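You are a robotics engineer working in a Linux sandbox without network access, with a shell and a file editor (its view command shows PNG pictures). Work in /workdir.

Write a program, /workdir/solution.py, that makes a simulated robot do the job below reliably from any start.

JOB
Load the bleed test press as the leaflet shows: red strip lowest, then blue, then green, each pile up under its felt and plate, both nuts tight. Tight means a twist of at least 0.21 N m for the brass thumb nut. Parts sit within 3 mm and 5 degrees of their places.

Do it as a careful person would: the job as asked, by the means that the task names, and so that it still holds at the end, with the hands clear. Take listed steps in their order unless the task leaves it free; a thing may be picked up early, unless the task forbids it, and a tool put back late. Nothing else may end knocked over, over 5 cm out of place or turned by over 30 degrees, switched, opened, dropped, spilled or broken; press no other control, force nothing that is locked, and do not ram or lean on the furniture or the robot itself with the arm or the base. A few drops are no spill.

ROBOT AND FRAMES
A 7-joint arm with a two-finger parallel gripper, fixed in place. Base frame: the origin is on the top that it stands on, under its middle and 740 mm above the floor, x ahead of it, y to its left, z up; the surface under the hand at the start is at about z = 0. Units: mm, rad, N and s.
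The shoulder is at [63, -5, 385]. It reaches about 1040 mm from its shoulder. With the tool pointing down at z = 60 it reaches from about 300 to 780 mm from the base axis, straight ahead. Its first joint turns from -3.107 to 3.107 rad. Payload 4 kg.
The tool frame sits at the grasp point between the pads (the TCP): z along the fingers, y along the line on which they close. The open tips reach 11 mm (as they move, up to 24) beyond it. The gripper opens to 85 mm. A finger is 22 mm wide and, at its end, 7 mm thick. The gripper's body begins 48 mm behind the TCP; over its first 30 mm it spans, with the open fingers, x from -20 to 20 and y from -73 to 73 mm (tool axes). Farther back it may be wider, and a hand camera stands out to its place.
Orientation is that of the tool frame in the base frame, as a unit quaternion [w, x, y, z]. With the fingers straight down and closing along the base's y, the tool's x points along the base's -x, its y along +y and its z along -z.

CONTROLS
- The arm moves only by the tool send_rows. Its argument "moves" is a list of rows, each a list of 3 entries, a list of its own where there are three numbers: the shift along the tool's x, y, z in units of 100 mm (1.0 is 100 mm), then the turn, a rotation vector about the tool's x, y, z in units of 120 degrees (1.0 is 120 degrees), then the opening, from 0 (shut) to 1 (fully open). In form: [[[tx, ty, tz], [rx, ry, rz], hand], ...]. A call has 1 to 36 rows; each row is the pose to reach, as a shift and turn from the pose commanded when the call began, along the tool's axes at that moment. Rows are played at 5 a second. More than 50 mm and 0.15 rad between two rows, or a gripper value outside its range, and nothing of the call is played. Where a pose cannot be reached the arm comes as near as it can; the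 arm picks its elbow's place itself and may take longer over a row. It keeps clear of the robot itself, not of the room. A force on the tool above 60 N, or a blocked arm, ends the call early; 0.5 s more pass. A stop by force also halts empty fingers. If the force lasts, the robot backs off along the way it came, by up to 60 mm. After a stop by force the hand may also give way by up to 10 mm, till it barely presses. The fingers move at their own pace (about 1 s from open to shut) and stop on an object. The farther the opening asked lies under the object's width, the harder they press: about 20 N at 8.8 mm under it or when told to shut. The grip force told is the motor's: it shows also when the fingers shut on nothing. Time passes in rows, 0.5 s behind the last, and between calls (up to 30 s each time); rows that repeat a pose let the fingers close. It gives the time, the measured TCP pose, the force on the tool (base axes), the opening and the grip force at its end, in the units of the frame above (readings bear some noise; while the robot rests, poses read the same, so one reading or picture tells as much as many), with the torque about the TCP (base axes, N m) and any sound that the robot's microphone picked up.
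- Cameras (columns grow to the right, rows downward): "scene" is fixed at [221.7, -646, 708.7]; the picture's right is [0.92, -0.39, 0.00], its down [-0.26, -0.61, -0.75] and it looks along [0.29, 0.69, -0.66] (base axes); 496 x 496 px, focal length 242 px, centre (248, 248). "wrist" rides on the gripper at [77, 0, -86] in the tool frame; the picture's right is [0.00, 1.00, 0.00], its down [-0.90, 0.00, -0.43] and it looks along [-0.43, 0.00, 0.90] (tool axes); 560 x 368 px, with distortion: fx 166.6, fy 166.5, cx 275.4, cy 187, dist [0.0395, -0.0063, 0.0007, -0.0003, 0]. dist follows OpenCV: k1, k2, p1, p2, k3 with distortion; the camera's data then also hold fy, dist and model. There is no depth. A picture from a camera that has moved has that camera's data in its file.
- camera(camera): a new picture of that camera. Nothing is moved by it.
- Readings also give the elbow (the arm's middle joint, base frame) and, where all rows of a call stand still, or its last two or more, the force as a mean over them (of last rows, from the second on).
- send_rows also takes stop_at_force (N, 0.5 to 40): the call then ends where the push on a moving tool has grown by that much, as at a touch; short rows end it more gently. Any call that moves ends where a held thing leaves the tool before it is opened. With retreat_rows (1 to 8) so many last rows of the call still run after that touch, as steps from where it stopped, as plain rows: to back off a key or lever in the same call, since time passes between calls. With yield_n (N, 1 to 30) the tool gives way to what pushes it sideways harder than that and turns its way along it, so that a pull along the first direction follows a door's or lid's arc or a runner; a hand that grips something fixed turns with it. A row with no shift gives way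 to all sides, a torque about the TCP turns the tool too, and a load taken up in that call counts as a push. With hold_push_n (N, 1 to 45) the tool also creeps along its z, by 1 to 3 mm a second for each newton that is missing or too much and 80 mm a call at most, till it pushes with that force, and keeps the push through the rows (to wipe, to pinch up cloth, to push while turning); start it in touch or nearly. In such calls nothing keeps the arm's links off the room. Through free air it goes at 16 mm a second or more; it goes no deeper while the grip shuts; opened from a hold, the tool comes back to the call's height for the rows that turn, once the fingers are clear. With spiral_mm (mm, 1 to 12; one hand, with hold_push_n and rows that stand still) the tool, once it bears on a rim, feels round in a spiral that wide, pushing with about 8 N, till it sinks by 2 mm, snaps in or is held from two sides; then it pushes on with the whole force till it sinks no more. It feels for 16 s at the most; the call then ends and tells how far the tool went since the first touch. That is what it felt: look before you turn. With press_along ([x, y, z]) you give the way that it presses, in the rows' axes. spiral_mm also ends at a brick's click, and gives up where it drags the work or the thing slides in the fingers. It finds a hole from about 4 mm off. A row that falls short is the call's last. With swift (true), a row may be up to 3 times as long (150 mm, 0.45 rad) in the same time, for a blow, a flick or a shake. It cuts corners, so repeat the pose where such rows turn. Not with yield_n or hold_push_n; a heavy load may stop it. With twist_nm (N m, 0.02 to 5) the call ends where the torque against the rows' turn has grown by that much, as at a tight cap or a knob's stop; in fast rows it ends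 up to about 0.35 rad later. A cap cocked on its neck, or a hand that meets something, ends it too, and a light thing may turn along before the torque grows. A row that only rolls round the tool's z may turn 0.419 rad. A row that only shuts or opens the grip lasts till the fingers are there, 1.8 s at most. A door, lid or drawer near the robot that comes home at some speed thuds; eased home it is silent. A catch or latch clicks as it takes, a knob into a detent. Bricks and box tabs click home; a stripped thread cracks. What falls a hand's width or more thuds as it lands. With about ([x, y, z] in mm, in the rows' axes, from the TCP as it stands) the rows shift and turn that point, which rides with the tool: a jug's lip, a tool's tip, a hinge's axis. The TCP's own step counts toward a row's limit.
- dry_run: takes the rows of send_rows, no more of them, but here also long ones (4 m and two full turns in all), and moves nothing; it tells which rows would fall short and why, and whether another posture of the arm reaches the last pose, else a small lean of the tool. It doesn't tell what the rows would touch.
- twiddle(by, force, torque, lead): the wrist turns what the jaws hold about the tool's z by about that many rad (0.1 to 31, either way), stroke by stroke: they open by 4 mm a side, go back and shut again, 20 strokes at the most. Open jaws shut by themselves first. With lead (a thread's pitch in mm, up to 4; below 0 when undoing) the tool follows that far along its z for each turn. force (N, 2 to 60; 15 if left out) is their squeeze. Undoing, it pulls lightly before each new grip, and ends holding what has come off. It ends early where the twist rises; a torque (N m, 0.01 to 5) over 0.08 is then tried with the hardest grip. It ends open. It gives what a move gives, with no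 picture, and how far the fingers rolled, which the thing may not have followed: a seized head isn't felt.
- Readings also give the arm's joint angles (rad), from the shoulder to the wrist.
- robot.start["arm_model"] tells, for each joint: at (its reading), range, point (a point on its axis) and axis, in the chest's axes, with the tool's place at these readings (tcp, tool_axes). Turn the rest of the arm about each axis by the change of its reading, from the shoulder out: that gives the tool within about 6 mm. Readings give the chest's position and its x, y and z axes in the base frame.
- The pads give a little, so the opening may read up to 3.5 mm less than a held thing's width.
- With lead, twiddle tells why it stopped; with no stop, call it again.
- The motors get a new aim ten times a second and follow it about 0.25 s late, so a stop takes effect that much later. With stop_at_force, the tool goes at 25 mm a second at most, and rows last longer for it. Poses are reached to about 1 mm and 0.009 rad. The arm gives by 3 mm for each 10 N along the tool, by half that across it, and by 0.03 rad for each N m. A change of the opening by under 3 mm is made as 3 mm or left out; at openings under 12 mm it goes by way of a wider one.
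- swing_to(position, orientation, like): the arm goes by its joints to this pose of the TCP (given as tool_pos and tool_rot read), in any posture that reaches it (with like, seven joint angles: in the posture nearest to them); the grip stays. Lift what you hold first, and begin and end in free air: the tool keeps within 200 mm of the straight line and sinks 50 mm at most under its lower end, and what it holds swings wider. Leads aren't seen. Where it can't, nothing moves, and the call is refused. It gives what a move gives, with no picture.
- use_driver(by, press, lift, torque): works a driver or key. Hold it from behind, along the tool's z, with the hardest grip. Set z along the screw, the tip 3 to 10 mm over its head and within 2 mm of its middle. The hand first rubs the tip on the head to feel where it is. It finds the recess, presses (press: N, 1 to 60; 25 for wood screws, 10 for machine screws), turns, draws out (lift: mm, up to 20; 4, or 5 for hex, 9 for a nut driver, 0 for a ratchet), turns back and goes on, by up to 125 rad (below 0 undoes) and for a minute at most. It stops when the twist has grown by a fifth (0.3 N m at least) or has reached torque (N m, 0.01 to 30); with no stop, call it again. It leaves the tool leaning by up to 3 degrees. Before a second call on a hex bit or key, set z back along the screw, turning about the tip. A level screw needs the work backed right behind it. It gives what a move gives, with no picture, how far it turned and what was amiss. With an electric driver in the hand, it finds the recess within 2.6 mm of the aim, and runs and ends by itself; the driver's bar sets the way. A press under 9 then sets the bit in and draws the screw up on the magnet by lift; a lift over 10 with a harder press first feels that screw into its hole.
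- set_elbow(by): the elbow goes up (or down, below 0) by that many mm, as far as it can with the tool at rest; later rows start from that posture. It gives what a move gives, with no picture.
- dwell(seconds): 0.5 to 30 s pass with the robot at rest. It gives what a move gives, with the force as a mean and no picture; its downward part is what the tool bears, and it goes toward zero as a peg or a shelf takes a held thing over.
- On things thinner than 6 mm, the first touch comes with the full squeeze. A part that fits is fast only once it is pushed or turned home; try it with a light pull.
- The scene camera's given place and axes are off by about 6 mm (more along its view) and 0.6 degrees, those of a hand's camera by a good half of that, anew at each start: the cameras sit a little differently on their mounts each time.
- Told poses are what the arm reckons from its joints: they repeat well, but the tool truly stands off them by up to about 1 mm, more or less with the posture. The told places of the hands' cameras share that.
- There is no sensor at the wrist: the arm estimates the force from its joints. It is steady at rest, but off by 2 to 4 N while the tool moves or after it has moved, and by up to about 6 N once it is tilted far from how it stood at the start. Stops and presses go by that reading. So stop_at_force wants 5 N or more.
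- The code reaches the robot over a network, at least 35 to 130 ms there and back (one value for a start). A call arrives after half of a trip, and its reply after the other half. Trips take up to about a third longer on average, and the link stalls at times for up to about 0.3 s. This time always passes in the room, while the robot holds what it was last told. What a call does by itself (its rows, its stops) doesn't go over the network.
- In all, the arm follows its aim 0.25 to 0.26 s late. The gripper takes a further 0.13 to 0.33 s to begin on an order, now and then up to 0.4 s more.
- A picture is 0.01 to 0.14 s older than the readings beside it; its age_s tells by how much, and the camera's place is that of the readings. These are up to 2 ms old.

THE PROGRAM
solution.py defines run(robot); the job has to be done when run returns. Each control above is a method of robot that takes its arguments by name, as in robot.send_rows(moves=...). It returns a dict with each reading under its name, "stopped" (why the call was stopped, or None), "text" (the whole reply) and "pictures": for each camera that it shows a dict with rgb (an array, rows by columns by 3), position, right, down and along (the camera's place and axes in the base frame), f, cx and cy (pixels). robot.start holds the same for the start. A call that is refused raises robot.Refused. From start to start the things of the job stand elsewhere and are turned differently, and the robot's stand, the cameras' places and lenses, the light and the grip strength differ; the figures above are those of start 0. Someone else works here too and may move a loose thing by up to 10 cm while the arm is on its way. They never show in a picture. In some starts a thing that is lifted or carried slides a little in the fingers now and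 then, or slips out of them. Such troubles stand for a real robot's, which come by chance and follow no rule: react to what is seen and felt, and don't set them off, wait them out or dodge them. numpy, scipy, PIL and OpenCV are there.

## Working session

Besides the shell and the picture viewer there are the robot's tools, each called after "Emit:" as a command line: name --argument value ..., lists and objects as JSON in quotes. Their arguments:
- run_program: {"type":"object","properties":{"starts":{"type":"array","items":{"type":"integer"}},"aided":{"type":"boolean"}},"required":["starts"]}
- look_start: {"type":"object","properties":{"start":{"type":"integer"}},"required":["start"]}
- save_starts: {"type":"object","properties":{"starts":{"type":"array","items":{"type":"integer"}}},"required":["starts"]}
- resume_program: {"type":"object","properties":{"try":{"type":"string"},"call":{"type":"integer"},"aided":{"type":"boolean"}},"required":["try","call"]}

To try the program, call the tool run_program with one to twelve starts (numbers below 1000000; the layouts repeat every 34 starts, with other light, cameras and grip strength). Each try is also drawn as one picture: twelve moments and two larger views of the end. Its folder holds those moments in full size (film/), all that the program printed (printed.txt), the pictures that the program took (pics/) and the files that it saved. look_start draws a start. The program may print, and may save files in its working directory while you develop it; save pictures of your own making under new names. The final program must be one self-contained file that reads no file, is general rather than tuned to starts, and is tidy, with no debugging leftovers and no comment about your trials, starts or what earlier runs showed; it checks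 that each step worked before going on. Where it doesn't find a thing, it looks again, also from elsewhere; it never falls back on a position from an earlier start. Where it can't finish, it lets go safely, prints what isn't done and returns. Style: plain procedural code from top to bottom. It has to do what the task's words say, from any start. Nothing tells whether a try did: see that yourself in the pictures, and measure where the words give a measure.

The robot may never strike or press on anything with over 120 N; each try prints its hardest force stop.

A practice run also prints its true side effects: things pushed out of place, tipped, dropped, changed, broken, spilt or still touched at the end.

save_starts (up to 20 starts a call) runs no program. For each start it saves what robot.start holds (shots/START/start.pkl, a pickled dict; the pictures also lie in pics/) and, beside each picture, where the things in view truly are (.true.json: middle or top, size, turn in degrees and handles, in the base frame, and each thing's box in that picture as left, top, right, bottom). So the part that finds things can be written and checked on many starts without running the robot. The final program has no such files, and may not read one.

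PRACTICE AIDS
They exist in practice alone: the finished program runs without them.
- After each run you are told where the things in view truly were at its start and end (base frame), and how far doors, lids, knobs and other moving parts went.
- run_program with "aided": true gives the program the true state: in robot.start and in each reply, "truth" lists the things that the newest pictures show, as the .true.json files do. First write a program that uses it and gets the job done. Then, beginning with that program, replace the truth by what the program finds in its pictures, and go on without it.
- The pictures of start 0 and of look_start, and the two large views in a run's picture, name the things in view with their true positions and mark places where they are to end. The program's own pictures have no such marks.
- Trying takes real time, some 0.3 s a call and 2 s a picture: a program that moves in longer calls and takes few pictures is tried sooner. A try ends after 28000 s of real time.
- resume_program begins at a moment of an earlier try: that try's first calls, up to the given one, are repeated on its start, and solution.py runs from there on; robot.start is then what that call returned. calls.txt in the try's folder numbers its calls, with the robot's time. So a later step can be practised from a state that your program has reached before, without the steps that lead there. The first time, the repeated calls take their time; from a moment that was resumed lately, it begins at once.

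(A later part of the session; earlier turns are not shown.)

```bash
cd /workdir; cat src/a_head.py src/b_arm.py src/c_move.py
```

```text
"""Load the bleed test press: strip, felt and plate three times, then the bar, then both nuts.

Lengths are in mm and angles in rad. A pose is a 4 x 4 matrix in the base frame. The frame of a
part lies in the middle of its underside, with x along its length and z up.
"""
from types import SimpleNamespace as Record

import cv2
import numpy as np
from scipy.ndimage import gaussian_filter1d, map_coordinates
from scipy.optimize import least_squares
from scipy.spatial.transform import Rotation

# size: outer measures; width: what the jaws hold; tip: height of the finger tips over the underside;
# rest: height of the underside where the thing is laid out; holes: radius of its holes.
STRIP = dict(size=(90, 40, 11), width=40, tip=2.0, rest=17, holes=0)
KINDS = {
    "red strip": Record(**STRIP),
    "blue strip": Record(**STRIP),
    "green strip": Record(**STRIP),
    "felt": Record(size=(90, 40, 4), width=40, tip=-0.5, rest=17, holes=0),
    "plate": Record(size=(140, 56, 5), width=56, tip=-3.5, rest=17, holes=4.6),
    "bar": Record(size=(144, 44, 10), width=14, tip=12.0, rest=0, holes=5.0),
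    "nut": Record(size=(28, 28, 16), width=28, tip=7.0, rest=0, holes=4.3),
    "press": Record(size=(158, 83.4, 18), rest=0, holes=0),
}
STACK = ["red strip", "felt", "plate", "blue strip", "felt", "plate", "green strip", "felt", "plate", "bar"]
POST_X, POST_TOP = 58.0, 110.0
THREAD, PITCH = 7.0, 1.25  # a nut drops on its post till it is THREAD over the bar
STROKE, TWIST = 2.9, 0.28
TRAVEL_Z = 130.0
LEAFLET_LEAN = np.radians(25)

job = Record()


# ---------------------------------------------------------------- poses

def shift(x=0.0, y=0.0, z=0.0):
    pose = np.eye(4)
    pose[:3, 3] = x, y, z
    return pose


def turn(x=0.0, y=0.0, z=0.0):
    pose = np.eye(4)
    pose[:3, :3] = Rotation.from_rotvec([x, y, z]).as_matrix()
    return pose


def nudge(six):
    return shift(*six[:3]) @ turn(*six[3:])


def six_of(pose):
    return np.r_[pose[:3, 3], Rotation.from_matrix(pose[:3, :3]).as_rotvec()]


def carry(pose, points):
    return points @ np.swapaxes(pose[..., :3, :3], -1, -2) + pose[..., None, :3, 3]


def yaw_of(pose):
    return np.arctan2(pose[..., 1, 0], pose[..., 0, 0])


def wrap(angle, period=2 * np.pi):
    return (angle + period / 2) % period - period / 2


def apart(a, b):
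    return np.hypot(*(a[:2, 3] - b[:2, 3]))


inv = np.linalg.inv
DOWN = turn(x=np.pi)
HALF_TURN = turn(z=np.pi)


# ---------------------------------------------------------------- the arm and the room

def read_arm_model(start):
    model = start["arm_model"]
    chest = shift(*start["chest position"])
    chest[:3, :3] = np.transpose(start["chest axes"])
    tool = shift(*model["tcp"])
    tool[:3, :3] = Rotation.from_matrix(np.transpose(model["tool_axes"])).as_matrix()
    axes = np.array(model["axis"]) @ chest[:3, :3].T
    return Record(at=np.array(model["at"]), limits=np.array(model["range"]), tool=chest @ tool,
                  points=carry(chest, np.array(model["point"])), axes=axes / np.linalg.norm(axes, axis=1)[:, None])


def forward(joints):
    """Tool poses, joint points and joint axes for rows of joint angles."""
    arm = job.arm
    pose = np.tile(np.eye(4), (len(joints), 1, 1))
    points, axes = [], []
    for point, axis, angle in zip(arm.points, arm.axes, (joints - arm.at).T):
        points.append(pose[:, :3, :3] @ point + pose[:, :3, 3])
        axes.append(pose[:, :3, :3] @ axis)
        link = np.tile(np.eye(4), (len(joints), 1, 1))
        link[:, :3, :3] = Rotation.from_rotvec(angle[:, None] * axis).as_matrix()
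        link[:, :3, 3] = point - link[:, :3, :3] @ point
        pose = pose @ link
    return pose @ arm.tool, np.stack(points, 1), np.stack(axes, 1)


def inverse(poses, joints=None):
    """Joint angles for tool poses, and which are safely in reach.

    They follow on from the given angles; with none given, the elbow is up and the wrist untwisted.
    """
    low, high = (job.arm.limits + np.outer([0.1, 0.1, 0.1, 0.0, 0.1, 0.1, 0.2], [1, -1])).T
    low[3], high[3] = 0.3, high[3] - 0.05
    pull, steps = np.zeros(7), 10
    if joints is None:
        wrist = poses[:, :3, 3] - 310 * poses[:, :3, 2] - job.arm.points[0]
        joints = np.tile([0.0, 0.6, 0.0, 1.7, 0.0, 0.7, 0.0], (len(poses), 1))
        joints[:, 0] = np.arctan2(wrist[:, 1], wrist[:, 0])
        joints[:, 6] = wrap(yaw_of(poses) - joints[:, 0])
        pull[[2, 4]], steps = (0.5, 0.15), 22
    for step in range(steps):
        joints = np.clip(joints, low, high)
        tool, points, axes = forward(joints)
        error = np.c_[(poses[:, :3, 3] - tool[:, :3, 3]) / 300,
                      Rotation.from_matrix(poses[:, :3, :3] @ np.swapaxes(tool[:, :3, :3], 1, 2)).as_rotvec()]
        gain = np.concatenate([np.cross(axes, tool[:, None, :3, 3] - points) / 300, axes], 2)
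        drift = -pull * joints * (step < 14)
        error -= np.einsum("nij,ni->nj", gain, drift)
        damped = np.swapaxes(gain, 1, 2) @ gain + 0.003 * np.eye(6)
        change = drift + (gain @ np.linalg.solve(damped, error[..., None]))[..., 0]
        joints = joints + np.clip(change, -0.4, 0.4)
    return joints, np.linalg.norm(error, axis=1) < 0.003


def tip_reach(opening):
    """How far the finger tips stand out beyond the TCP."""
    return np.interp(opening, [0, 12.5, 28.5, 40.6, 56.6, 68.2, 85], [24.1, 24.4, 23.8, 22.5, 19.7, 16.8, 10.9])


def hand_balls(opening):
    """The hand as balls (x, y, z, radius) in the tool frame."""
    tip, half = tip_reach(opening), opening / 2
    side = [(x, half + 3.5, tip - back, 4) for x in (-7, 0, 7) for back in (4, 13, 22, 31)]
    side += [(0, half + 14, tip - 48, 16), (0, half + 25, tip - 55, 14), (0, half / 2 + 43, -55, 16),
             (0, 57, -70, 17), (0, 20, -68, 20), (-46, 10, -100, 20), (58, 25, -175, 25)]
    middle = [(0, 0, -68, 20), (84, 0, -101, 24), (55, 0, -115, 20), (0, 0, -112, 41), (0, 0, -155, 47),
              (0, 0, -205, 47), (0, 0, -255, 47)]
    return np.vstack([side, np.array(side) * [1, -1, 1, 1], middle])


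def load_balls(kind, hold):
    """A held part as balls in the tool frame."""
    length, width, _ = KINDS[kind].size
    rim = [(x * (length / 2 - 3), y * (width / 2 - 3), 3) for x in np.linspace(-1, 1, 9) for y in (-1, 0, 1)]
    return np.c_[carry(hold, np.array(rim)), np.full(len(rim), 3.0)]


def block(pose, length, width, low, high):
    return pose @ shift(z=(low + high) / 2), np.array([length, width, high - low]) / 2


def fixed_blocks():
    """The robot's stand and the leaflet."""
    blocks = [block(shift(20, 46), 206, 348, 68, 102), block(shift(60), 90, 90, 100, 430),
              block(shift(-47, 167), 60, 60, 100, 1500)]
    blocks += [block(turn(z=k * np.pi / 6), 212, 58, 0, 70) for k in range(6)]
    if job.leaflet is not None:
        blocks.append(block(job.leaflet @ turn(x=-LEAFLET_LEAN) @ shift(y=60), 460, 130, 0, 305))
    return blocks


def press_blocks():
    """The press with what lies in it."""
    posts = [block(job.press @ shift(x), 9, 9, 0, POST_TOP) for x in (-POST_X, POST_X)]
    nuts = [block(job.press @ shift(x), 28, 28, 0, POST_TOP + 2) for x in job.nutted]
    rib = [block(job.press, 58, 14, 0, job.level + 16)] if job.stacked == len(STACK) else []
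    return [block(job.press, 160, 85, 0, 8), block(job.press, 144, 56, 0, job.level - 12)] + posts + nuts + rib


def loose_blocks(but):
    """The parts that still lie about, and the boards on which they were laid out."""
    others = [part for part in job.parts if part is not but]
    tops = [KINDS[part.kind].size[2] + 16 * (part.kind == "bar") for part in others]
    return job.boards + [block(part.pose, *KINDS[part.kind].size[:2], 0, top) for part, top in zip(others, tops)]


def gaps(centres, radii, blocks):
    """For each row of balls, the least distance to the blocks."""
    least = np.full(len(centres), np.inf)
    for pose, half in blocks:
        out = np.abs(carry(inv(pose), centres)) - half
        distance = np.linalg.norm(np.maximum(out, 0), axis=-1) + np.minimum(out.max(-1), 0)
        least = np.minimum(least, (distance - radii).min(-1))
    return least


def clearance(joints, balls, blocks):
    """For each posture, the least distance of the arm, the hand and its load from the room."""
    tool, points, _ = forward(joints)
    links = [points[:, a] + part * (points[:, b] - points[:, a])
             for a, b, parts in ((1, 3, (0.4, 0.6, 0.8)), (3, 5, (0, 0.25, 0.5, 0.75, 1))) for part in parts]
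    return np.minimum(gaps(np.stack(links, 1), 48, blocks), gaps(carry(tool, balls[:, :3]), balls[:, 3], blocks))


def rate_paths(paths, *pairs):
    """A cost for each path of tool poses (infinite where it can't be taken) and the posture at its start.

    Each pair gives balls in the tool frame and the blocks of which they have to keep clear.
    """
    paths = np.array(paths)
    first, able = inverse(paths[:, 0])
    joints, least, strain = first, np.full(len(paths), np.inf), np.zeros(len(paths))
    for k in range(paths.shape[1]):
        following, reached = inverse(paths[:, k], joints)
        able &= reached
        between = np.linspace(joints, following, 4)[1:, able].reshape(-1, 7)
        for balls, blocks in pairs if able.any() else ():
            least[able] = np.minimum(least[able], clearance(between, balls, blocks).reshape(3, -1).min(0))
        joints = following
        strain = np.maximum(strain, np.abs(joints[:, [2, 4, 6]]) ** 2 @ [3.0, 1.0, 1.0]
                            + 40 * np.maximum(0.6 - joints[:, 3], 0) + 60 * np.maximum(joints[:, 3] - 2.4, 0))
    return np.where(able & (least > 1.5), strain + 1.5 * np.maximum(12 - least, 0), np.inf), first


# ---------------------------------------------------------------- moving

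def note(reply):
    """Keep the readings of a reply; tell whether its call ran to the end."""
    job.tool = shift(*reply["tool_pos"])
    job.tool[:3, :3] = Rotation.from_quat(np.roll(reply["tool_rot"], -1)).as_matrix()
    job.joints = np.array(reply["joint angles"])
    job.opening = reply["opening"]
    return not reply["stopped"]


def play(sixes, **options):
    rows = [[list(six[:3] / 100), list(six[3:] / np.radians(120)), job.jaws / 85] for six in sixes]
    return note(job.robot.send_rows(moves=rows, **options))


def set_jaws(opening):
    job.jaws = min(opening, 85)
    play(np.zeros((3, 6)))


def move(*poses, step=30, **options):
    """Go in straight lines through tool poses; tell whether the last was reached."""
    sixes = [np.zeros(6)]
    for pose in poses:
        six = six_of(inv(job.tool) @ pose)
        change = six - sixes[-1]
        count = max(np.linalg.norm(change[:3]) / step, np.linalg.norm(change[3:]) / 0.1, 1)
        sixes += list(np.linspace(sixes[-1], six, int(np.ceil(count)) + 1)[1:])
    if len(sixes) > 37:
        return move(*poses, step=1.3 * step, **options)
    return play(sixes[1:], **options) and np.linalg.norm(job.tool[:3, 3] - poses[-1][:3, 3]) < 5


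def settle(pose, within=0.3):
    """Work off what the arm has fallen short of a pose."""
    for _ in range(4):
        error = six_of(inv(job.tool) @ pose)
        if apart(job.tool, pose) + 30 * np.linalg.norm(error[3:]) < within + 0.1 and abs(error[2]) < 0.7:
            return
        move(pose)


def rise(height=TRAVEL_Z + 25):
    if job.tool[2, 3] < height:
        move(shift(z=height - job.tool[2, 3]) @ job.tool)


def travel(pose, joints=None, load=np.zeros((0, 4))):
    """Swing through free air to a tool pose, by way of a higher one where the direct swing comes too near to something."""
    if joints is None:
        (joints,), (able,) = inverse(pose[None])
        if not able:
            return False
    balls = np.vstack([hand_balls(job.opening), load])
    blocks = fixed_blocks() + [block(shift(), 4000, 4000, 0, 70)] + (press_blocks() if job.press is not None else [])
    halfway = (job.joints + joints) / 2
    vias = np.repeat(forward(halfway[None])[0], 6, 0)
    middle = (job.tool[:3, 3] + pose[:3, 3]) / 2
    inward = [*(job.centre[:2] - middle[:2]), 0]
    vias[:, :3, 3] = [middle + np.multiply(part, inward) + [0, 0, up] for up in (20, 90, 180) for part in (0, 0.6)]
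    routes = [[]] + [[(via, posture)] for via, posture, able in zip(vias, *inverse(vias, np.tile(halfway, (6, 1)))) if able]
    enough = min(20, clearance(np.array([job.joints, joints]), balls, blocks).min() - 2)

    def room(route):
        postures = np.array([job.joints] + [posture for _, posture in route] + [joints])
        return min(enough, clearance(np.linspace(postures[:-1], postures[1:], 24).reshape(-1, 7), balls, blocks).min())

    for target, posture in max(routes, key=room) + [(pose, joints)]:
        quaternion = np.roll(Rotation.from_matrix(target[:3, :3]).as_quat(), 1)
        try:
            done = note(job.robot.swing_to(position=list(target[:3, 3]), orientation=list(quaternion), like=list(posture)))
        except job.robot.Refused:
            done = move(target)
        if not done:
            return False
    return np.linalg.norm(job.tool[:3, 3] - pose[:3, 3]) < 8
```

```bash
cd /workdir; cat src/d_see.py src/d_tfit.py src/e_plan.py
```

```text
# ---------------------------------------------------------------- pictures

def as_view(picture, opening=None):
    """A picture with its camera, its colours scaled to the table's. The hand's camera comes with the opening."""
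    pose = shift(*picture["position"])
    pose[:3, :3] = Rotation.from_matrix(np.c_[picture["right"], picture["down"], picture["along"]]).as_matrix()
    rgb = picture["rgb"][..., :3].astype(np.float32)
    light = rgb.sum(-1)
    rgb /= np.median(rgb[light >= np.median(light)], axis=0)
    return Record(rgb=rgb, pose=pose, opening=opening, centre=np.array([picture["cx"], picture["cy"]]),
                  focal=np.array([picture["f"], picture.get("fy", picture["f"])]), dist=picture.get("dist", np.zeros(5)))


def look(camera="wrist"):
    picture = job.robot.camera(camera=camera)["pictures"][camera]
    return as_view(picture, job.opening if camera == "wrist" else None)


def camera_pose(view):
    return view.pose if view.opening is None else view.pose @ job.eye


def project(view, points, camera=None):
    local = carry(inv(camera_pose(view) if camera is None else camera), points)
    x, y = np.moveaxis(np.clip(local[..., :2] / np.maximum(local[..., 2:], 1e-3), -2.5, 2.5), -1, 0)
    k1, k2, p1, p2, k3 = view.dist
    r2 = x * x + y * y
    gain = 1 + r2 * (k1 + r2 * (k2 + r2 * k3))
    bent = [x * gain + 2 * p1 * x * y + p2 * (r2 + 2 * x * x), y * gain + p1 * (r2 + 2 * y * y) + 2 * p2 * x * y]
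    return np.stack(bent, -1) * view.focal + view.centre


def in_sight(view, points, blocks=()):
    """Which points the picture shows, with neither the fingers nor the blocks in front."""
    pixels = project(view, points)
    seen = np.all((pixels > 4) & (pixels < np.array(view.rgb.shape[1::-1]) - 5), -1)
    if view.opening is not None:
        aside, down = np.abs(pixels[..., 0] - view.centre[0] - 2), pixels[..., 1]
        seen &= (down < 200) | (down < 290) & (aside < min(0.68 * view.opening, 36))
    for pose, half in blocks:
        start = carry(inv(pose), camera_pose(view)[None, :3, 3])
        way = carry(inv(pose), points) - start + 1e-9
        one, other = (-half - start) / way, (half - start) / way
        seen &= np.maximum(np.minimum(one, other).max(-1), 0) > np.minimum(np.maximum(one, other).min(-1), 1)
    return seen


def sample(image, pixels):
    pixels = pixels.astype(np.float32)
    return cv2.remap(image, pixels[..., 0], pixels[..., 1], cv2.INTER_LINEAR, borderMode=cv2.BORDER_REPLICATE)


def ramp(value, low, high):
    return np.clip((value - low) / (high - low), 0, 1)


def likeness(kind, rgb):
    """How well colours suit a kind of thing, from 0 to 1."""
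    light = rgb.mean(-1)
    red, green, blue = np.moveaxis(rgb / (3 * light[..., None] + 0.1), -1, 0)
    if kind == "red strip":
        return ramp(red - np.maximum(green, blue), 0.04, 0.14)
    if kind == "green strip":
        return ramp(green - np.maximum(red, blue), 0.015, 0.06)
    if kind in ("blue strip", "bar"):
        return ramp(blue - np.maximum(red, green), 0.04, 0.09)
    if kind == "nut":
        return ramp(np.minimum(red, green) - blue, 0.04, 0.11)
    if kind == "plate":
        return ramp(green - red, 0.012, 0.026) * ramp(blue - green, 0.06, 0.04) * ramp(light, 0.4, 0.55)
    return ramp(light, 0.55, 0.8) * ramp(np.abs(green - red), 0.03, 0.018) * ramp(np.abs(blue - red), 0.08, 0.05)


# ---------------------------------------------------------------- finding things roughly

def from_above(views, kind, centre, span, height, blocks):
    """Maps, in 2 mm cells of a level plane, of the likeness to a kind and of the direction of edges."""
    steps = np.arange(-span, span + 1, 2.0)
    points = np.stack(np.broadcast_arrays(centre[0] + steps, centre[1] + steps[:, None], height), -1)
    total, weight = 0, 1e-3
    for view in views:
        rgb = sample(view.rgb, project(view, points))
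        seen = in_sight(view, points[::3, ::3], blocks).astype(np.float32)
        seen = cv2.resize(seen, rgb.shape[:2]) / np.sum((points - view.pose[:3, 3]) ** 2, -1) * 1e6
        dx, dy = (cv2.Sobel(rgb, -1, *order) / 8 for order in ((1, 0), (0, 1)))
        xx, yy, xy = (cv2.GaussianBlur((a * b).sum(-1), (0, 0), 0.8) for a, b in ((dx, dx), (dy, dy), (dx, dy)))
        energy = xx + yy + 0.001
        total = total + seen * np.array([likeness(kind, rgb), (xx - yy) / energy, 2 * xy / energy])
        weight = weight + seen
    return points, (total / weight).astype(np.float32)


def match(maps, kind, yaw):
    """How well a thing at this yaw suits each cell: its colour inside, none of it around, and edges on its outline."""
    length, width, _ = KINDS[kind].size
    steps = np.arange(-(length // 4 + 12), length // 4 + 13) * 2.0
    u = np.abs(steps * np.cos(yaw) + steps[:, None] * np.sin(yaw))
    v = np.abs(steps[:, None] * np.cos(yaw) - steps * np.sin(yaw))
    out = np.hypot(u, v) - length / 2 if kind == "nut" else np.maximum(u - length / 2, v - width / 2)
    inside, around = out < -1, (out > 1) & (out < 8)
    colour = inside / inside.sum() - around / around.sum() * (kind != "press")
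    colour = cv2.filter2D(maps[0], -1, colour)
    if kind == "nut":
        return colour
    outline = 0
    for a, b in [(length, width)] + [(94.6, 44.2)] * (kind == "press"):
        outline = outline + 1.5 * ramp(np.abs(u - a / 2), 3, 0) * (v < b / 2) - ramp(np.abs(v - b / 2), 3, 0) * (u < a / 2)
    edges = cv2.filter2D(np.cos(2 * yaw) * maps[1] + np.sin(2 * yaw) * maps[2], -1, outline / np.abs(outline).sum())
    return edges * (0.5 + 0.5 * colour) if kind == "press" else colour * (0.6 + 0.4 * edges)


def spot(views, kind, centre, span, underside, blocks=(), count=1):
    """The best places for a kind of thing around a centre, as (score, pose)."""
    length, width, height = KINDS[kind].size
    points, maps = from_above(views, kind, centre, span + length // 2 + 10, underside + height, blocks)
    yaws = [0.0] if kind == "nut" else np.radians(np.arange(0, 180, 4))
    scores = np.array([match(maps, kind, yaw) for yaw in yaws])
    best = np.where(np.linalg.norm(points[..., :2] - centre[:2], axis=-1) <= span, scores.max(0), -1)
    found = []
    for _ in range(count):
        cell = np.unravel_index(np.argmax(best), best.shape)
        pose = shift(*points[cell][:2], underside) @ turn(z=yaws[np.argmax(scores[:, cell[0], cell[1]])])
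        found.append((best[cell], pose))
        local = np.abs(carry(inv(pose), points))
        best[(local[..., 0] < 0.9 * length) & (local[..., 1] < 0.9 * width)] = -1
    return found


# ---------------------------------------------------------------- measuring things closely

def rectangle(length, width, z):
    """Points on a rectangle's sides with their outward normals."""
    along, across = np.linspace(-0.44, 0.44, 12) * length, np.linspace(-0.38, 0.38, 8) * width
    rows = [(x, side * width / 2, z, 0, side, 0) for side in (-1, 1) for x in along]
    return np.array(rows + [(side * length / 2, y, z, side, 0, 0) for side in (-1, 1) for y in across])


def circle(x, radius, z, count):
    angles = np.arange(count) * 2 * np.pi / count
    return np.array([(x + radius * c, radius * s, z, c, s, 0) for c, s in zip(np.cos(angles), np.sin(angles))])


def outline(kind, camera):
    """A thing's edges as seen from a point of its frame: points, outward normals, and which are drawn lines."""
    spec = KINDS[kind]
    length, width, height = spec.size
    rows = circle(0, length / 2, height, 24) if kind == "nut" else rectangle(length, width, height)
    if kind != "press":
        rows[np.sum(rows[:, 3:] * (camera - rows[:, :3]), 1) > 0, 2] = 0
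    if spec.holes:
        rows = np.vstack([rows] + [circle(x, spec.holes, height, 10) for x in ((0,) if kind == "nut" else (-POST_X, POST_X))])
    lines = rectangle(94.6, 44.2, height) if kind == "press" and not job.stacked else np.zeros((0, 6))
    drawn = np.arange(len(rows) + len(lines)) >= len(rows)
    rows = np.vstack([rows, lines])
    return rows[:, :3], rows[:, 3:], drawn


def edges_in(view, kind, pose, blocks):
    """The outline's points that a view shows, in the thing's frame, with their normals in the picture."""
    points, normals, drawn = outline(kind, (inv(pose) @ camera_pose(view))[:3, 3])
    seen = in_sight(view, carry(pose, points), blocks)
    along = project(view, carry(pose, points + 0.1 * np.cross(normals, [0, 0, 1]))) - project(view, carry(pose, points))
    across = along[:, ::-1] * [1, -1] / (np.linalg.norm(along, axis=1)[:, None] + 1e-9)
    return points[seen], across[seen], drawn[seen], np.abs(normals[seen, 0]) > 0.7


def seek_edges(view, pixels, across, drawn, reach):
    """The offset of the strongest edge within reach of each pixel, and whether there is one."""
    offsets = np.arange(-reach - 2.5, reach + 2.6, 0.25)
    line = pixels[:, None] + offsets[:, None] * across[:, None]
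    profile = np.mean([sample(view.rgb, line + k * (across[:, ::-1] * [1, -1])[:, None]) for k in (-1.5, -0.5, 0.5, 1.5)], 0)
    step = 4 * np.linalg.norm(gaussian_filter1d(profile, 2.4, axis=1, order=1), axis=-1)
    ridge = 16 * gaussian_filter1d(profile.mean(-1), 3, axis=1, order=2)
    strength = np.where(drawn[:, None], ridge, step)[:, 10:-10]
    peak = np.clip(strength.argmax(1), 1, strength.shape[1] - 2)
    a, b, c = (strength[np.arange(len(peak)), peak + k] for k in (-1, 0, 1))
    found = (b >= a) & (b >= c) & (b > 0.012)
    return offsets[10:-10][peak] + 0.125 * (a - c) / np.minimum(a - 2 * b + c, -1e-9) * found, found


def fit(views, kind, pose, slack, blocks=(), reaches=(4, 2, 1.5), calibrate=False):
    """Fit a thing's outline to the edges in the views.

    slack is how far each of its three shifts and three turns (degrees) may be off. With calibrate, the
    hand camera's seat is fitted as well. share is the part of the ends, or of the sides, that lies on edges.
    """
    scale = np.r_[slack, np.array([4, 4, 4, 0.5, 0.5, 0.5]) * calibrate] * np.tile([1, 1, 1] + [np.pi / 180] * 3, 2)
    free, values, eye = scale > 0, np.zeros(12), job.eye
    for reach in reaches:
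        marks = []
        for view in views:
            now = pose @ nudge(values[:6])
            points, across, drawn, ends = edges_in(view, kind, now, blocks)
            if len(points):
                pixels = project(view, carry(now, points))
                offset, found = seek_edges(view, pixels, across, drawn, reach)
                marks.append((view, points, pixels + offset[:, None] * across, across, found, ends))
        if sum(mark[4].sum() for mark in marks) < 8:
            return Record(pose=pose, share=0.0, error=np.inf)

        def errors(guess):
            values[free] = guess * scale[free]
            job.eye = eye @ nudge(values[6:])
            now = pose @ nudge(values[:6])
            return np.concatenate([np.where(found, np.sum((project(view, carry(now, points)) - edge) * across, 1), 2.0)
                                   for view, points, edge, across, found, _ in marks])

        def cost(guess):
            error = errors(guess) / 0.4
            return np.r_[np.sign(error) * np.sqrt(np.log1p(error ** 2)), guess]

        error = np.abs(errors(least_squares(cost, values[free] / scale[free]).x))
    ends = np.concatenate([mark[5] for mark in marks])
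    share = min(np.sum(error[group] < 0.8) / max(group.sum(), 4) for group in (ends, ~ends))
    return Record(pose=pose @ nudge(values[:6]), share=share, error=np.mean(np.minimum(error, 1.5)))


def best_outline(view, kind, pose, sixes, blocks=()):
    """Of a pose nudged in many ways, the one whose outline lies best on a view's edges."""
    points, across, _, ends = edges_in(view, kind, pose, blocks)
    if not len(points):
        return pose
    poses = np.array([pose @ nudge(six) for six in sixes])
    pixels = project(view, carry(poses, points))
    soft = cv2.GaussianBlur(view.rgb, (0, 0), 0.9)
    slope = np.linalg.norm(sample(soft, pixels + 0.5 * across) - sample(soft, pixels - 0.5 * across), axis=-1)
    return poses[np.argmax((slope / (slope + 0.03)) @ (1.0 + ends))]


def grid(*axes):
    return np.stack(np.meshgrid(*axes), -1).reshape(-1, len(axes)) * ([1, 1, 1] + [np.pi / 180] * 3)


def colour_share(view, kind, pose):
    """How much of a thing's top has its colour."""
    length, width, height = KINDS[kind].size
    points = carry(pose, np.vstack([rectangle(part * length, part * width, height)[:, :3] for part in (0.45, 0.7)]))
    seen = in_sight(view, points)
    return np.sum(likeness(kind, sample(view.rgb, project(view, points)[None])[0]) * seen) / max(seen.sum(), 10)


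def find_leaflet(views):
    """The foot of the leaflet: it leans back beside the press, in the plane on which the views agree."""
    along = np.arange(-400, 401, 8.0)
    sheet = np.stack(np.broadcast_arrays(along, 0, np.arange(40, 270, 8.0)[:, None]), -1)
    details = [np.tanh(12 * (cv2.GaussianBlur(view.rgb[..., 1], (0, 0), 1.5) - cv2.GaussianBlur(view.rgb[..., 1], (0, 0), 5)))
               for view in views]

    def agreement(foot):
        points = carry(foot @ turn(x=-LEAFLET_LEAN), sheet)
        shown = np.array([sample(detail, project(view, points)) * in_sight(view, points) for view, detail in zip(views, details)])
        return np.convolve((shown.sum(0) ** 2 - (shown ** 2).sum(0)).sum(0), np.ones(53), "same")

    feet = [job.press @ turn(z=side) @ shift(y=y) @ turn(z=np.radians(yaw))
            for side in (0, np.pi) for y in range(130, 331, 10) for yaw in range(-16, 17, 4)]
    foot = max(feet, key=lambda foot: agreement(foot).max())
    feet = [foot @ shift(y=y) @ turn(z=np.radians(yaw)) for y in range(-9, 10, 3) for yaw in range(-3, 4)]
    foot = max(feet, key=lambda foot: agreement(foot).max())
    profile = agreement(foot)
    return foot @ shift(along[profile > 0.97 * profile.max()].mean())


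# ---------------------------------------------------------------- planning a part's way

def grasp_on(kind, lean, along=0.0, underside=17.0):
    """The tool's pose in the frame of a part that it holds."""
    spec = KINDS[kind]
    tip = max(spec.tip, 0.8 - underside) + 10 * abs(np.sin(lean))
    return shift(along, 0, tip) @ turn(y=lean) @ DOWN @ shift(z=-tip_reach(spec.width))


def facings(kind):
    """The turns that leave a part the same."""
    count = 12 if kind == "nut" else 2
    return [turn(z=2 * np.pi * k / count) for k in range(count)]


def pick_path(pose, grasp, sidestep):
    """From the height of travel down to a part, with a step along it where something overhangs."""
    rise = TRAVEL_Z - pose[2, 3]
    return [shift(z=z) @ pose @ shift(x) @ grasp for x, z in ((sidestep, rise), (sidestep, 36), (0, 20), (0, 0))]


def away_from_leaflet():
    """The side of the press, as a sign along its y, that is free."""
    return -np.sign((inv(job.press) @ job.leaflet)[1, 3])


def place_path(pose, grasp):
    """From beside the press, where the camera sees both it and the held part, to the part's place."""
    above = shift(z=TRAVEL_Z - pose[2, 3]) @ pose @ grasp
    return [shift(*100 * away_from_leaflet() * job.press[:3, 1]) @ above, above, pose @ grasp]


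def plan_place(kind, place, grasp):
    paths = [place_path(place @ facing, grasp) for facing in facings(kind)]
    costs, joints = rate_paths(paths, (hand_balls(KINDS[kind].width + 10), fixed_blocks() + press_blocks()))
    best = np.argmin(costs)
    return Record(cost=costs[best], path=paths[best], joints=joints[best], pose=place @ facings(kind)[best])


def plan_pick(part, grasp):
    spec = KINDS[part.kind]
    options = [(facing, sidestep) for facing in facings(part.kind) for sidestep in (0, 20, -20, 40, -40, 70, -70)]
    paths = [pick_path(part.pose @ facing, grasp, sidestep) for facing, sidestep in options]
    blocks = fixed_blocks() + press_blocks()
    costs, joints = rate_paths(paths, (hand_balls(spec.width + 16), blocks + loose_blocks(part)),
                               (load_balls(part.kind, inv(grasp)), blocks))
    costs += [abs(sidestep) / 20 for _, sidestep in options]
    best = np.argmin(costs)
    return Record(cost=costs[best], path=paths[best], joints=joints[best], facing=options[best][0],
                  sidestep=options[best][1])


def plan_move(parts, place):
    """The easiest of the parts and the way to hold it, leaning the hand no more than the arm needs."""
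    kind = parts[0].kind
    alongs = {"plate": (0, 15, -15, 30, -30), "bar": (0,), "nut": (0,)}.get(kind, (0, 12, -12))
    holds = sorted((0.6 * abs(lean) + 0.4 * abs(along), lean, along) for lean in range(-44, 45, 4) for along in alongs)
    best = Record(cost=np.inf)
    for effort, lean, along in holds:
        if effort > best.cost - 3:
            break
        for part in parts:
            grasp = grasp_on(kind, np.radians(lean), along, part.pose[2, 3])
            pick = plan_pick(part, grasp)
            if effort + pick.cost < best.cost:
                cost = effort + pick.cost + plan_place(kind, place, grasp).cost
                if cost < best.cost:
                    best = Record(cost=cost, part=part, grasp=grasp, pick=pick)
    return best if best.cost < np.inf else None
```

```bash
cd /workdir; cat src/f_steps.py src/z_debug.py; cat dev.py
```

```text
# ---------------------------------------------------------------- taking stock

def upright(point, height, swivel=0.0):
    """The tool pointing down over a point, its camera turned by swivel from straight away from the arm."""
    away = point[:2] - job.arm.points[0][:2]
    return shift(*point[:2], height) @ turn(z=np.arctan2(away[1], away[0]) + swivel) @ DOWN


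def look_round(point, height):
    swivels = np.array([2.2, 0.75, -0.75, -2.2]) * (1 if job.joints[6] > 0 else -1)
    return [look() for swivel in swivels if travel(upright(point, height, swivel))]


def find_work_area(views):
    """The point between the specimens and the plates, or None."""
    spots = [spot(views, kind, job.tool[:3, 3], 600, KINDS[kind].rest, fixed_blocks())[0] for kind in ("green strip", "plate")]
    if min(score for score, _ in spots) < 0.25 or apart(spots[0][1], spots[1][1]) > 750:
        return None
    return (spots[0][1][:3, 3] + spots[1][1][:3, 3]) / 2


def find_press():
    """Find the press and the leaflet, and fit the hand camera's seat on the press. Give the views taken."""
    start = job.robot.start["pictures"]
    views = [as_view(start["scene"]), as_view(start["wrist"], job.opening)]
    rise(320)
    for attempt in range(4):
        centre = find_work_area(views)
        if centre is None:
            centre = job.tool[:3, 3] * [0.9, 0.9, 1]
        job.centre = centre
        high = look_round(centre, 320)
        views += high
        for score, pose in spot(high, "press", centre, 260, 0, fixed_blocks(), 2) if high else ():
            rough = fit(high, "press", pose, (5, 5, 0, 0, 0, 3))
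            if score > 0.35 and rough.share > 0.4:
                job.press, job.centre = rough.pose, rough.pose[:3, 3]
                low = look_round(job.centre, 150)
                exact = fit(high + low, "press", job.press, (5, 5, 0, 0, 0, 3), reaches=(5, 3, 2, 1.5), calibrate=True)
                if exact.share > 0.6:
                    job.press = exact.pose
                    job.leaflet = find_leaflet(high + low)
                    return high + low
                job.press, job.eye = None, np.eye(4)
                rise(320)
        views.append(look("scene"))
    raise RuntimeError("the press was not found")


def overlaps(pose, other, kind):
    length, width, _ = KINDS[kind].size
    x, y, _ = np.abs((inv(other) @ pose)[:3, 3])
    return x < length / 2 + 4 and y < width / 2 + 4


def take_stock(views):
    """Note where the parts lie that are still to go in."""
    wanted = STACK[job.stacked:] + ["nut"] * (2 - len(job.nutted))
    blocks = fixed_blocks() + press_blocks()[:2]
    job.parts = []
    for kind in sorted(set(wanted)):
        count = wanted.count(kind)
        found = spot(views, kind, job.centre, 470, KINDS[kind].rest, blocks, count + 3)
        for score, pose in found:
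            taken = overlaps(pose, job.press, "press") or any(overlaps(pose, part.pose, part.kind) for part in job.parts)
            if score > 0.3 and not taken and count:
                job.parts.append(Record(kind=kind, pose=pose))
                count -= 1


def search_again(widely):
    """Look over the table anew, at need also from around the press and with the fixed camera."""
    rise()
    set_jaws(85)
    views = look_round(job.centre, 300)
    for x, y in ((-200, -60), (0, -180), (200, -60), (0, 60)) if widely else ():
        point = carry(job.press, np.array([[x, -y * away_from_leaflet(), 0]]))[0]
        if travel(upright(point, 320)):
            views.append(look())
    take_stock(views + [look("scene")] * widely)


def check_press(view, hidden=(), tolerance=0.0):
    """Follow the press, should it have shifted."""
    blocks = [block(job.press, 146, 58, 19, job.level + 1)] * bool(job.stacked) + list(hidden)
    seen = fit([view], "press", job.press, (3, 3, 0.5, 0, 0, 2), blocks, (3, 2, 1.5))
    if seen.share > 0.5 and apart(seen.pose, job.press) + 60 * abs(yaw_of(inv(job.press) @ seen.pose)) > tolerance:
        job.press = shift(z=-seen.pose[2, 3]) @ seen.pose
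    return seen.share > 0.3


# ---------------------------------------------------------------- picking up

def locate(part):
    """The pose of a part under the hand, or None if it isn't there."""
    view, kind = look(), part.kind
    score, pose = spot([view], kind, part.pose[:3, 3], 30, part.pose[2, 3])[0]
    if score < 0.25:
        return None
    pose = min((pose @ facing for facing in facings(kind)), key=lambda pose: abs(yaw_of(inv(part.pose) @ pose)))
    seen = fit([view], kind, pose, (4, 4, 0, 0, 0, 4 * (kind != "nut")))
    return seen.pose if seen.share > 0.45 else None


def holding(kind):
    return abs(job.opening - KINDS[kind].width) < 4


def pick_up(kind, seat):
    """Take up a part of this kind so that it can go to its seat in the press. Give the grasp, or None."""
    spec = KINDS[kind]
    for _ in range(3):
        parts = [part for part in job.parts if part.kind == kind]
        plan = plan_move(parts, job.press @ seat) if parts else None
        if plan is None:
            return None
        part = plan.part
        set_jaws(spec.width + 16)
        pose = locate(part) if travel(plan.pick.path[0], plan.pick.joints) else None
        if pose is None:
            return None
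        change, part.pose = six_of(inv(part.pose) @ pose), pose
        if np.linalg.norm(change[:3]) + 80 * np.linalg.norm(change[3:]) < 12:
            break
    else:
        return None
    path = pick_path(pose @ plan.pick.facing, plan.grasp, plan.pick.sidestep)
    move(path[1], path[2])
    settle(path[2], 0.6)
    if move(path[3], step=3, stop_at_force=8):
        settle(path[3], 0.8)
        grasp = inv(pose @ plan.pick.facing) @ job.tool
        set_jaws(max(spec.width - 10, 0) if spec.width > 20 else 0)
        if holding(kind):
            job.parts, job.origin = [other for other in job.parts if other is not part], path
            if move(*path[2::-1], step=20) and holding(kind):
                return shift(grasp[0, 3], 0, grasp[2, 3]) @ shift(*-plan.grasp[:3, 3]) @ plan.grasp
            return None
        set_jaws(spec.width + 16)
    move(*path[2::-1])
    return None


def measure_hold(view, kind, grasp):
    """The grasp as the picture shows it, since a part may slide in the fingers."""
    pose = job.tool @ inv(grasp)
    pose = best_outline(view, kind, pose, grid(np.arange(-14, 14.1, 0.7), 0, 0, 0, 0, 0))
    seen = fit([view], kind, pose, (3, 0.5, 0.2, 0, 0.2, 0.5 * (kind != "nut")), reaches=(2.5, 1.5))
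    return inv(seen.pose) @ job.tool if seen.share > 0.4 else grasp


# ---------------------------------------------------------------- putting in

def lower_onto_posts(kind, place, grasp):
    """Thread a held part's holes over the posts and lower it to its place."""
    def at(height):
        return shift(z=height - place[2, 3]) @ place @ grasp

    move(at(POST_TOP + 4), step=10)
    settle(at(POST_TOP + 4), 0.2)
    if not move(at(POST_TOP - 6), step=1, stop_at_force=6):
        return False
    if kind == "nut":
        move(at(place[2, 3] - 2), step=1, stop_at_force=6)
    else:
        move(at(place[2, 3] + 0.5), step=3.5, stop_at_force=9)
    return job.tool[2, 3] < at(place[2, 3] + 4)[2, 3]


def lower_between_posts(kind, place, grasp):
    """Lower a held strip or felt to just over its place."""
    move(shift(z=POST_TOP + 6 - place[2, 3]) @ place @ grasp)
    if not move(shift(z=14) @ place @ grasp, step=5, stop_at_force=8):
        return False
    grasp = measure_hold(look(), kind, grasp)
    move(shift(z=3.5) @ place @ grasp, step=3, stop_at_force=8)
    settle(shift(z=3.5) @ place @ grasp)
    move(shift(z=0.8) @ place @ grasp, step=1, stop_at_force=6)
    return True


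def put_in(kind, seat, grasp):
    """Bring the held part to its seat in the press and let go; tell whether that worked."""
    plan = plan_place(kind, job.press @ seat, grasp)
    facing = inv(job.press @ seat) @ plan.pose
    if not travel(plan.path[0], plan.joints, load_balls(kind, inv(grasp))):
        return False
    for _ in range(5):
        if not holding(kind):
            return False
        view = look()
        grasp = measure_hold(view, kind, grasp)
        length, width, height = KINDS[kind].size
        check_press(view, [block(job.tool @ inv(grasp), length + 6, width + 6, -1, height + 1)], 1.5)
        place = job.press @ seat @ facing
        beside, above, _ = place_path(place, grasp)
        move(above)
        lower = lower_onto_posts if KINDS[kind].holes else lower_between_posts
        if lower(kind, place, grasp) and holding(kind):
            set_jaws(KINDS[kind].width + 12)
            move(shift(z=above[2, 3] - job.tool[2, 3]) @ job.tool)
            return True
        move(shift(z=above[2, 3] - job.tool[2, 3]) @ job.tool, beside, step=15)
    return False


def lies_right(kind, seat):
    """Look at the part just put in. One that lies askew counts as loose again."""
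    view = look()
    check_press(view)
    if KINDS[kind].holes:
        return True
    place = job.press @ seat
    posts = press_blocks()[2:4]
    pose = best_outline(view, kind, place, grid(np.arange(-9, 9.1), np.arange(-6, 6.1), 0, 0, 0, np.arange(-6, 6.1, 2)), posts)
    seen = fit([view], kind, pose, (3, 3, 0, 0, 0, 3), posts, (2, 1.5))
    if apart(seen.pose, place) < 1.8 and abs(yaw_of(inv(place) @ seen.pose)) < np.radians(3):
        return True
    job.parts.append(Record(kind=kind, pose=seen.pose))
    return False


def bring(kind, seat):
    """Get one part from the table to its seat in the press."""
    for attempt in range(6):
        grasp = pick_up(kind, seat)
        if grasp is not None and put_in(kind, seat, grasp):
            if lies_right(kind, seat):
                return
        else:
            let_go()
            search_again(widely=attempt > 0)
    raise RuntimeError(f"a {kind} could not be put in")


def let_go():
    """Lay a part that is still held back where it was taken from, and lift the hand."""
    if job.opening > job.jaws + 4 and job.origin is not None:
        rise()
        travel(job.origin[0])
        move(*job.origin[1:3])
        move(shift(z=1) @ job.origin[3], step=2, stop_at_force=6)
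        set_jaws(job.opening + 14)
        move(*job.origin[2::-1])
    rise()


# ---------------------------------------------------------------- the nuts

def reach_nut(x):
    """Set the open fingers around the nut on a post; give the tool's pose there."""
    post = job.press @ shift(x)
    rise()
    set_jaws(40)
    travel(upright(post[:3, 3], 155, STROKE / 2))
    view = look()
    check_press(view)
    post = job.press @ shift(x, 0, job.nutted[x])
    seen = fit([view], "nut", post, (2, 2, 0, 0, 0, 0))
    pose = upright(post[:3, 3], post[2, 3] + KINDS["nut"].tip + tip_reach(28), STROKE / 2)
    move(pose, step=4, stop_at_force=8)
    settle(pose)
    return pose


def turn_nut(x, most, twist=None):
    """Turn the nut on a post down by strokes, by an angle at most or till it resists with the twist twice running."""
    pose = reach_nut(x)
    turned, resisted = 0.0, 0
    while turned < most - 0.1 and resisted < 2:
        set_jaws(0)
        if not holding("nut"):
            raise RuntimeError("a nut is not on its post")
        before = job.tool
        angles = np.linspace(0, min(STROKE, most - turned), 15 if twist else 9)[1:]
        free = play([np.array([0, 0, angle * PITCH / (2 * np.pi), 0, 0, angle]) for angle in angles], **({"twist_nm": twist} if twist else {}))
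        angle = six_of(inv(before) @ job.tool)[5]
        turned += angle
        resisted = 0 if free else resisted + 1 if angle < 0.4 else 1
        job.nutted[x] = max(job.nutted[x] - angle * PITCH / (2 * np.pi), job.level)
        pose[2, 3] = job.nutted[x] + KINDS["nut"].tip + tip_reach(28)
        job.jaws = 35
        back = np.linspace(0, -angle, int(abs(angle) / 0.4) + 2)[1:]
        play([np.zeros(6)] * 3 + [np.array([0, 0, 0, 0, 0, angle]) for angle in back])
        settle(pose, 0.6)
    rise()
    return turned, resisted >= 2


def fasten_nuts():
    """Run both nuts down to the bar before either is tightened, so that the bar stays level."""
    for x in (POST_X, -POST_X):
        bring("nut", shift(x, 0, job.level + THREAD))
        job.nutted[x] = job.level + THREAD
        turn_nut(x, 2 * np.pi * (THREAD - 1) / PITCH)
    for _ in range(3):
        results = [turn_nut(x, 4 * np.pi, TWIST) for x in (-POST_X, POST_X)]
        if all(tight and turned < 1 for turned, tight in results):
            return
    raise RuntimeError("the nuts did not come tight")


# ---------------------------------------------------------------- the job

def run(robot):
    job.robot, job.arm, job.eye = robot, read_arm_model(robot.start), np.eye(4)
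    job.press = job.leaflet = job.origin = None
    job.parts, job.boards, job.nutted = [], [], {}
    job.stacked, job.level = 0, KINDS["press"].size[2]
    note(robot.start)
    job.jaws, job.centre = job.opening, job.tool[:3, 3]
    try:
        take_stock(find_press())
        job.boards = [block(part.pose, *np.add(KINDS[part.kind].size[:2], (16, 36)), -17, -12)
                      for part in job.parts if KINDS[part.kind].rest]
        for kind in STACK:
            bring(kind, shift(z=job.level))
            job.stacked += 1
            job.level += KINDS[kind].size[2]
        fasten_nuts()
        print("The press is loaded and both nuts are tight.")
    except (RuntimeError, robot.Refused) as trouble:
        let_go()
        print(f"Not done: {', '.join(STACK[job.stacked:] + ['tightening the nuts'])}. Reason: {trouble}.")
    rise(220)


# ======================= DEBUG (development builds only)
import pickle, time
np.set_printoptions(precision=1, suppress=True, linewidth=200)
DBG = Record(views=[], t=0, truth=[], reply=None)
NM = {'red carpet strip': 'red strip', 'blue carpet strip': 'blue strip', 'green carpet strip': 'green strip', 'white felt pad': 'felt', 'clear press plate': 'plate', 'blue pressure bar': 'bar', 'brass thumb nut': 'nut', 'bleed test press': 'press'}
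def fp(p): return '(%.1f %.1f %.1f y%.1f t%.1f)' % (*p[:3, 3], np.degrees(yaw_of(p)), np.degrees(np.arccos(min(1, abs(p[2, 2])))))
def near(kind, pose):
    c = (pose @ shift(z=KINDS[kind].size[2] / 2))[:3, 3]
    T = [t for t in DBG.truth if NM.get(t['name']) == kind]
    if not T: return ''
    t = min(T, key=lambda t: np.linalg.norm(t['centre'] - c))
    d = pose[:3, :3].T @ (c - t['centre'])
    return 'err[%.1f %.1f z%.1f y%.1f] tilt %s' % (d[0], d[1], c[2] - t['centre'][2] + {'bar': 8, 'press': 46}.get(kind, 0), 0 if kind == 'nut' else np.degrees(wrap(yaw_of(pose) - np.radians(t['yaw']), np.pi)), t['tilt'])
def say(*a): print('%6.1f' % DBG.t, *a, flush=True)
_note = note
def note(reply):
    DBG.t = reply['t']; DBG.reply = reply; r = _note(reply)
    if reply['stopped'] or 'out of reach' in reply['text']: say('  STOP', str(reply['stopped'])[:70], fp(job.tool), 'F', reply['ft_force'], 'op', reply['opening'], 'REACH' * ('out of reach' in reply['text']))
    for k in reply:
        if 'sound' in k or 'heard' in k: say('  SOUND', reply[k])
    return r
def look(camera='wrist'):
    r = job.robot.camera(camera=camera); pic = r['pictures'][camera]; DBG.truth = r.get('truth', [])
    import inspect
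    rec = dict(pic=pic, opening=job.opening if camera == 'wrist' else None, tool=job.tool, truth=DBG.truth, t=DBG.t, by=[f.function for f in inspect.stack()[1:5]], job={k: v for k, v in vars(job).items() if k != 'robot'})
    pickle.dump(rec, open('v%03d.pkl' % len(DBG.views), 'wb')); DBG.views.append(1)
    v = as_view(pic, rec['opening']); v.n = len(DBG.views) - 1
    return v
_fit = fit
def fit(views, kind, pose, *a, **k):
    import inspect
    r = _fit(views, kind, pose, *a, **k)
    by = inspect.stack()[1].function
    say('  fit', by, kind, 'v', getattr(views[-1], 'n', '?'), fp(r.pose), 'share %.2f e %.2f' % (r.share, r.error), near(kind, r.pose))
    if k.get('calibrate'): say('  eye', six_of(job.eye) * [1, 1, 1, 573, 573, 573])
    return r
_spot = spot
def spot(views, kind, centre, span, *a, **k):
    r = _spot(views, kind, centre, span, *a, **k)
    if span > 100 or r[0][0] < 0.45: say('  spot', kind, ' '.join('%.2f(%d,%d)' % (s, *p[:2, 3]) for s, p in r))
    return r
_plan_move = plan_move
def plan_move(parts, place):
    r = _plan_move(parts, place)
    say('PLAN', parts[0].kind, 'NONE' if r is None else 'cost %.0f lean %.0f side %d at %s' % (r.cost, np.degrees(np.arcsin(-r.grasp[0, 2])), r.pick.sidestep, fp(r.part.pose)))
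    return r
_travel = travel
def travel(pose, joints=None, *a):
    t = DBG.t; r = _travel(pose, joints, *a)
    if not r or joints is not None and np.abs(joints - job.joints).max() > 0.15: say('  TRAVEL', r, fp(pose), 'want', joints, 'got', job.joints)
    return r
_mh = measure_hold
def measure_hold(view, kind, grasp):
    r = _mh(view, kind, grasp); say('  hold change', six_of(grasp @ inv(r)) * [1, 1, 1, 57, 57, 57], 'nominal', near(kind, job.tool @ inv(grasp)), 'op', job.opening); return r
_fl = find_leaflet
def find_leaflet(views):
    r = _fl(views); say('  leaflet', fp(r @ shift(y=96)), [(t['centre'], t['yaw']) for t in DBG.truth if t['name'] == 'leaflet']); return r
_tn = turn_nut
def turn_nut(*a):
    r = _tn(*a); say('NUT', a, r); return r
import sys,time,os,glob,pickle
os.environ['OMP_NUM_THREADS']='1'
exec(''.join(open(f).read() for f in sorted(glob.glob('/workdir/src/[a-y]_*.py'))))
from kin0 import truth
np.set_printoptions(precision=2,suppress=True,linewidth=200)
NM={'red carpet strip':'red strip','blue carpet strip':'blue strip','green carpet strip':'green strip','white felt pad':'felt','clear press plate':'plate','blue pressure bar':'bar','brass thumb nut':'nut','bleed test press':'press'}
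PT=lambda t:shift(*t['centre'][:2],t['foot_top_z'][0])@turn(z=np.radians(t['yaw']))
```

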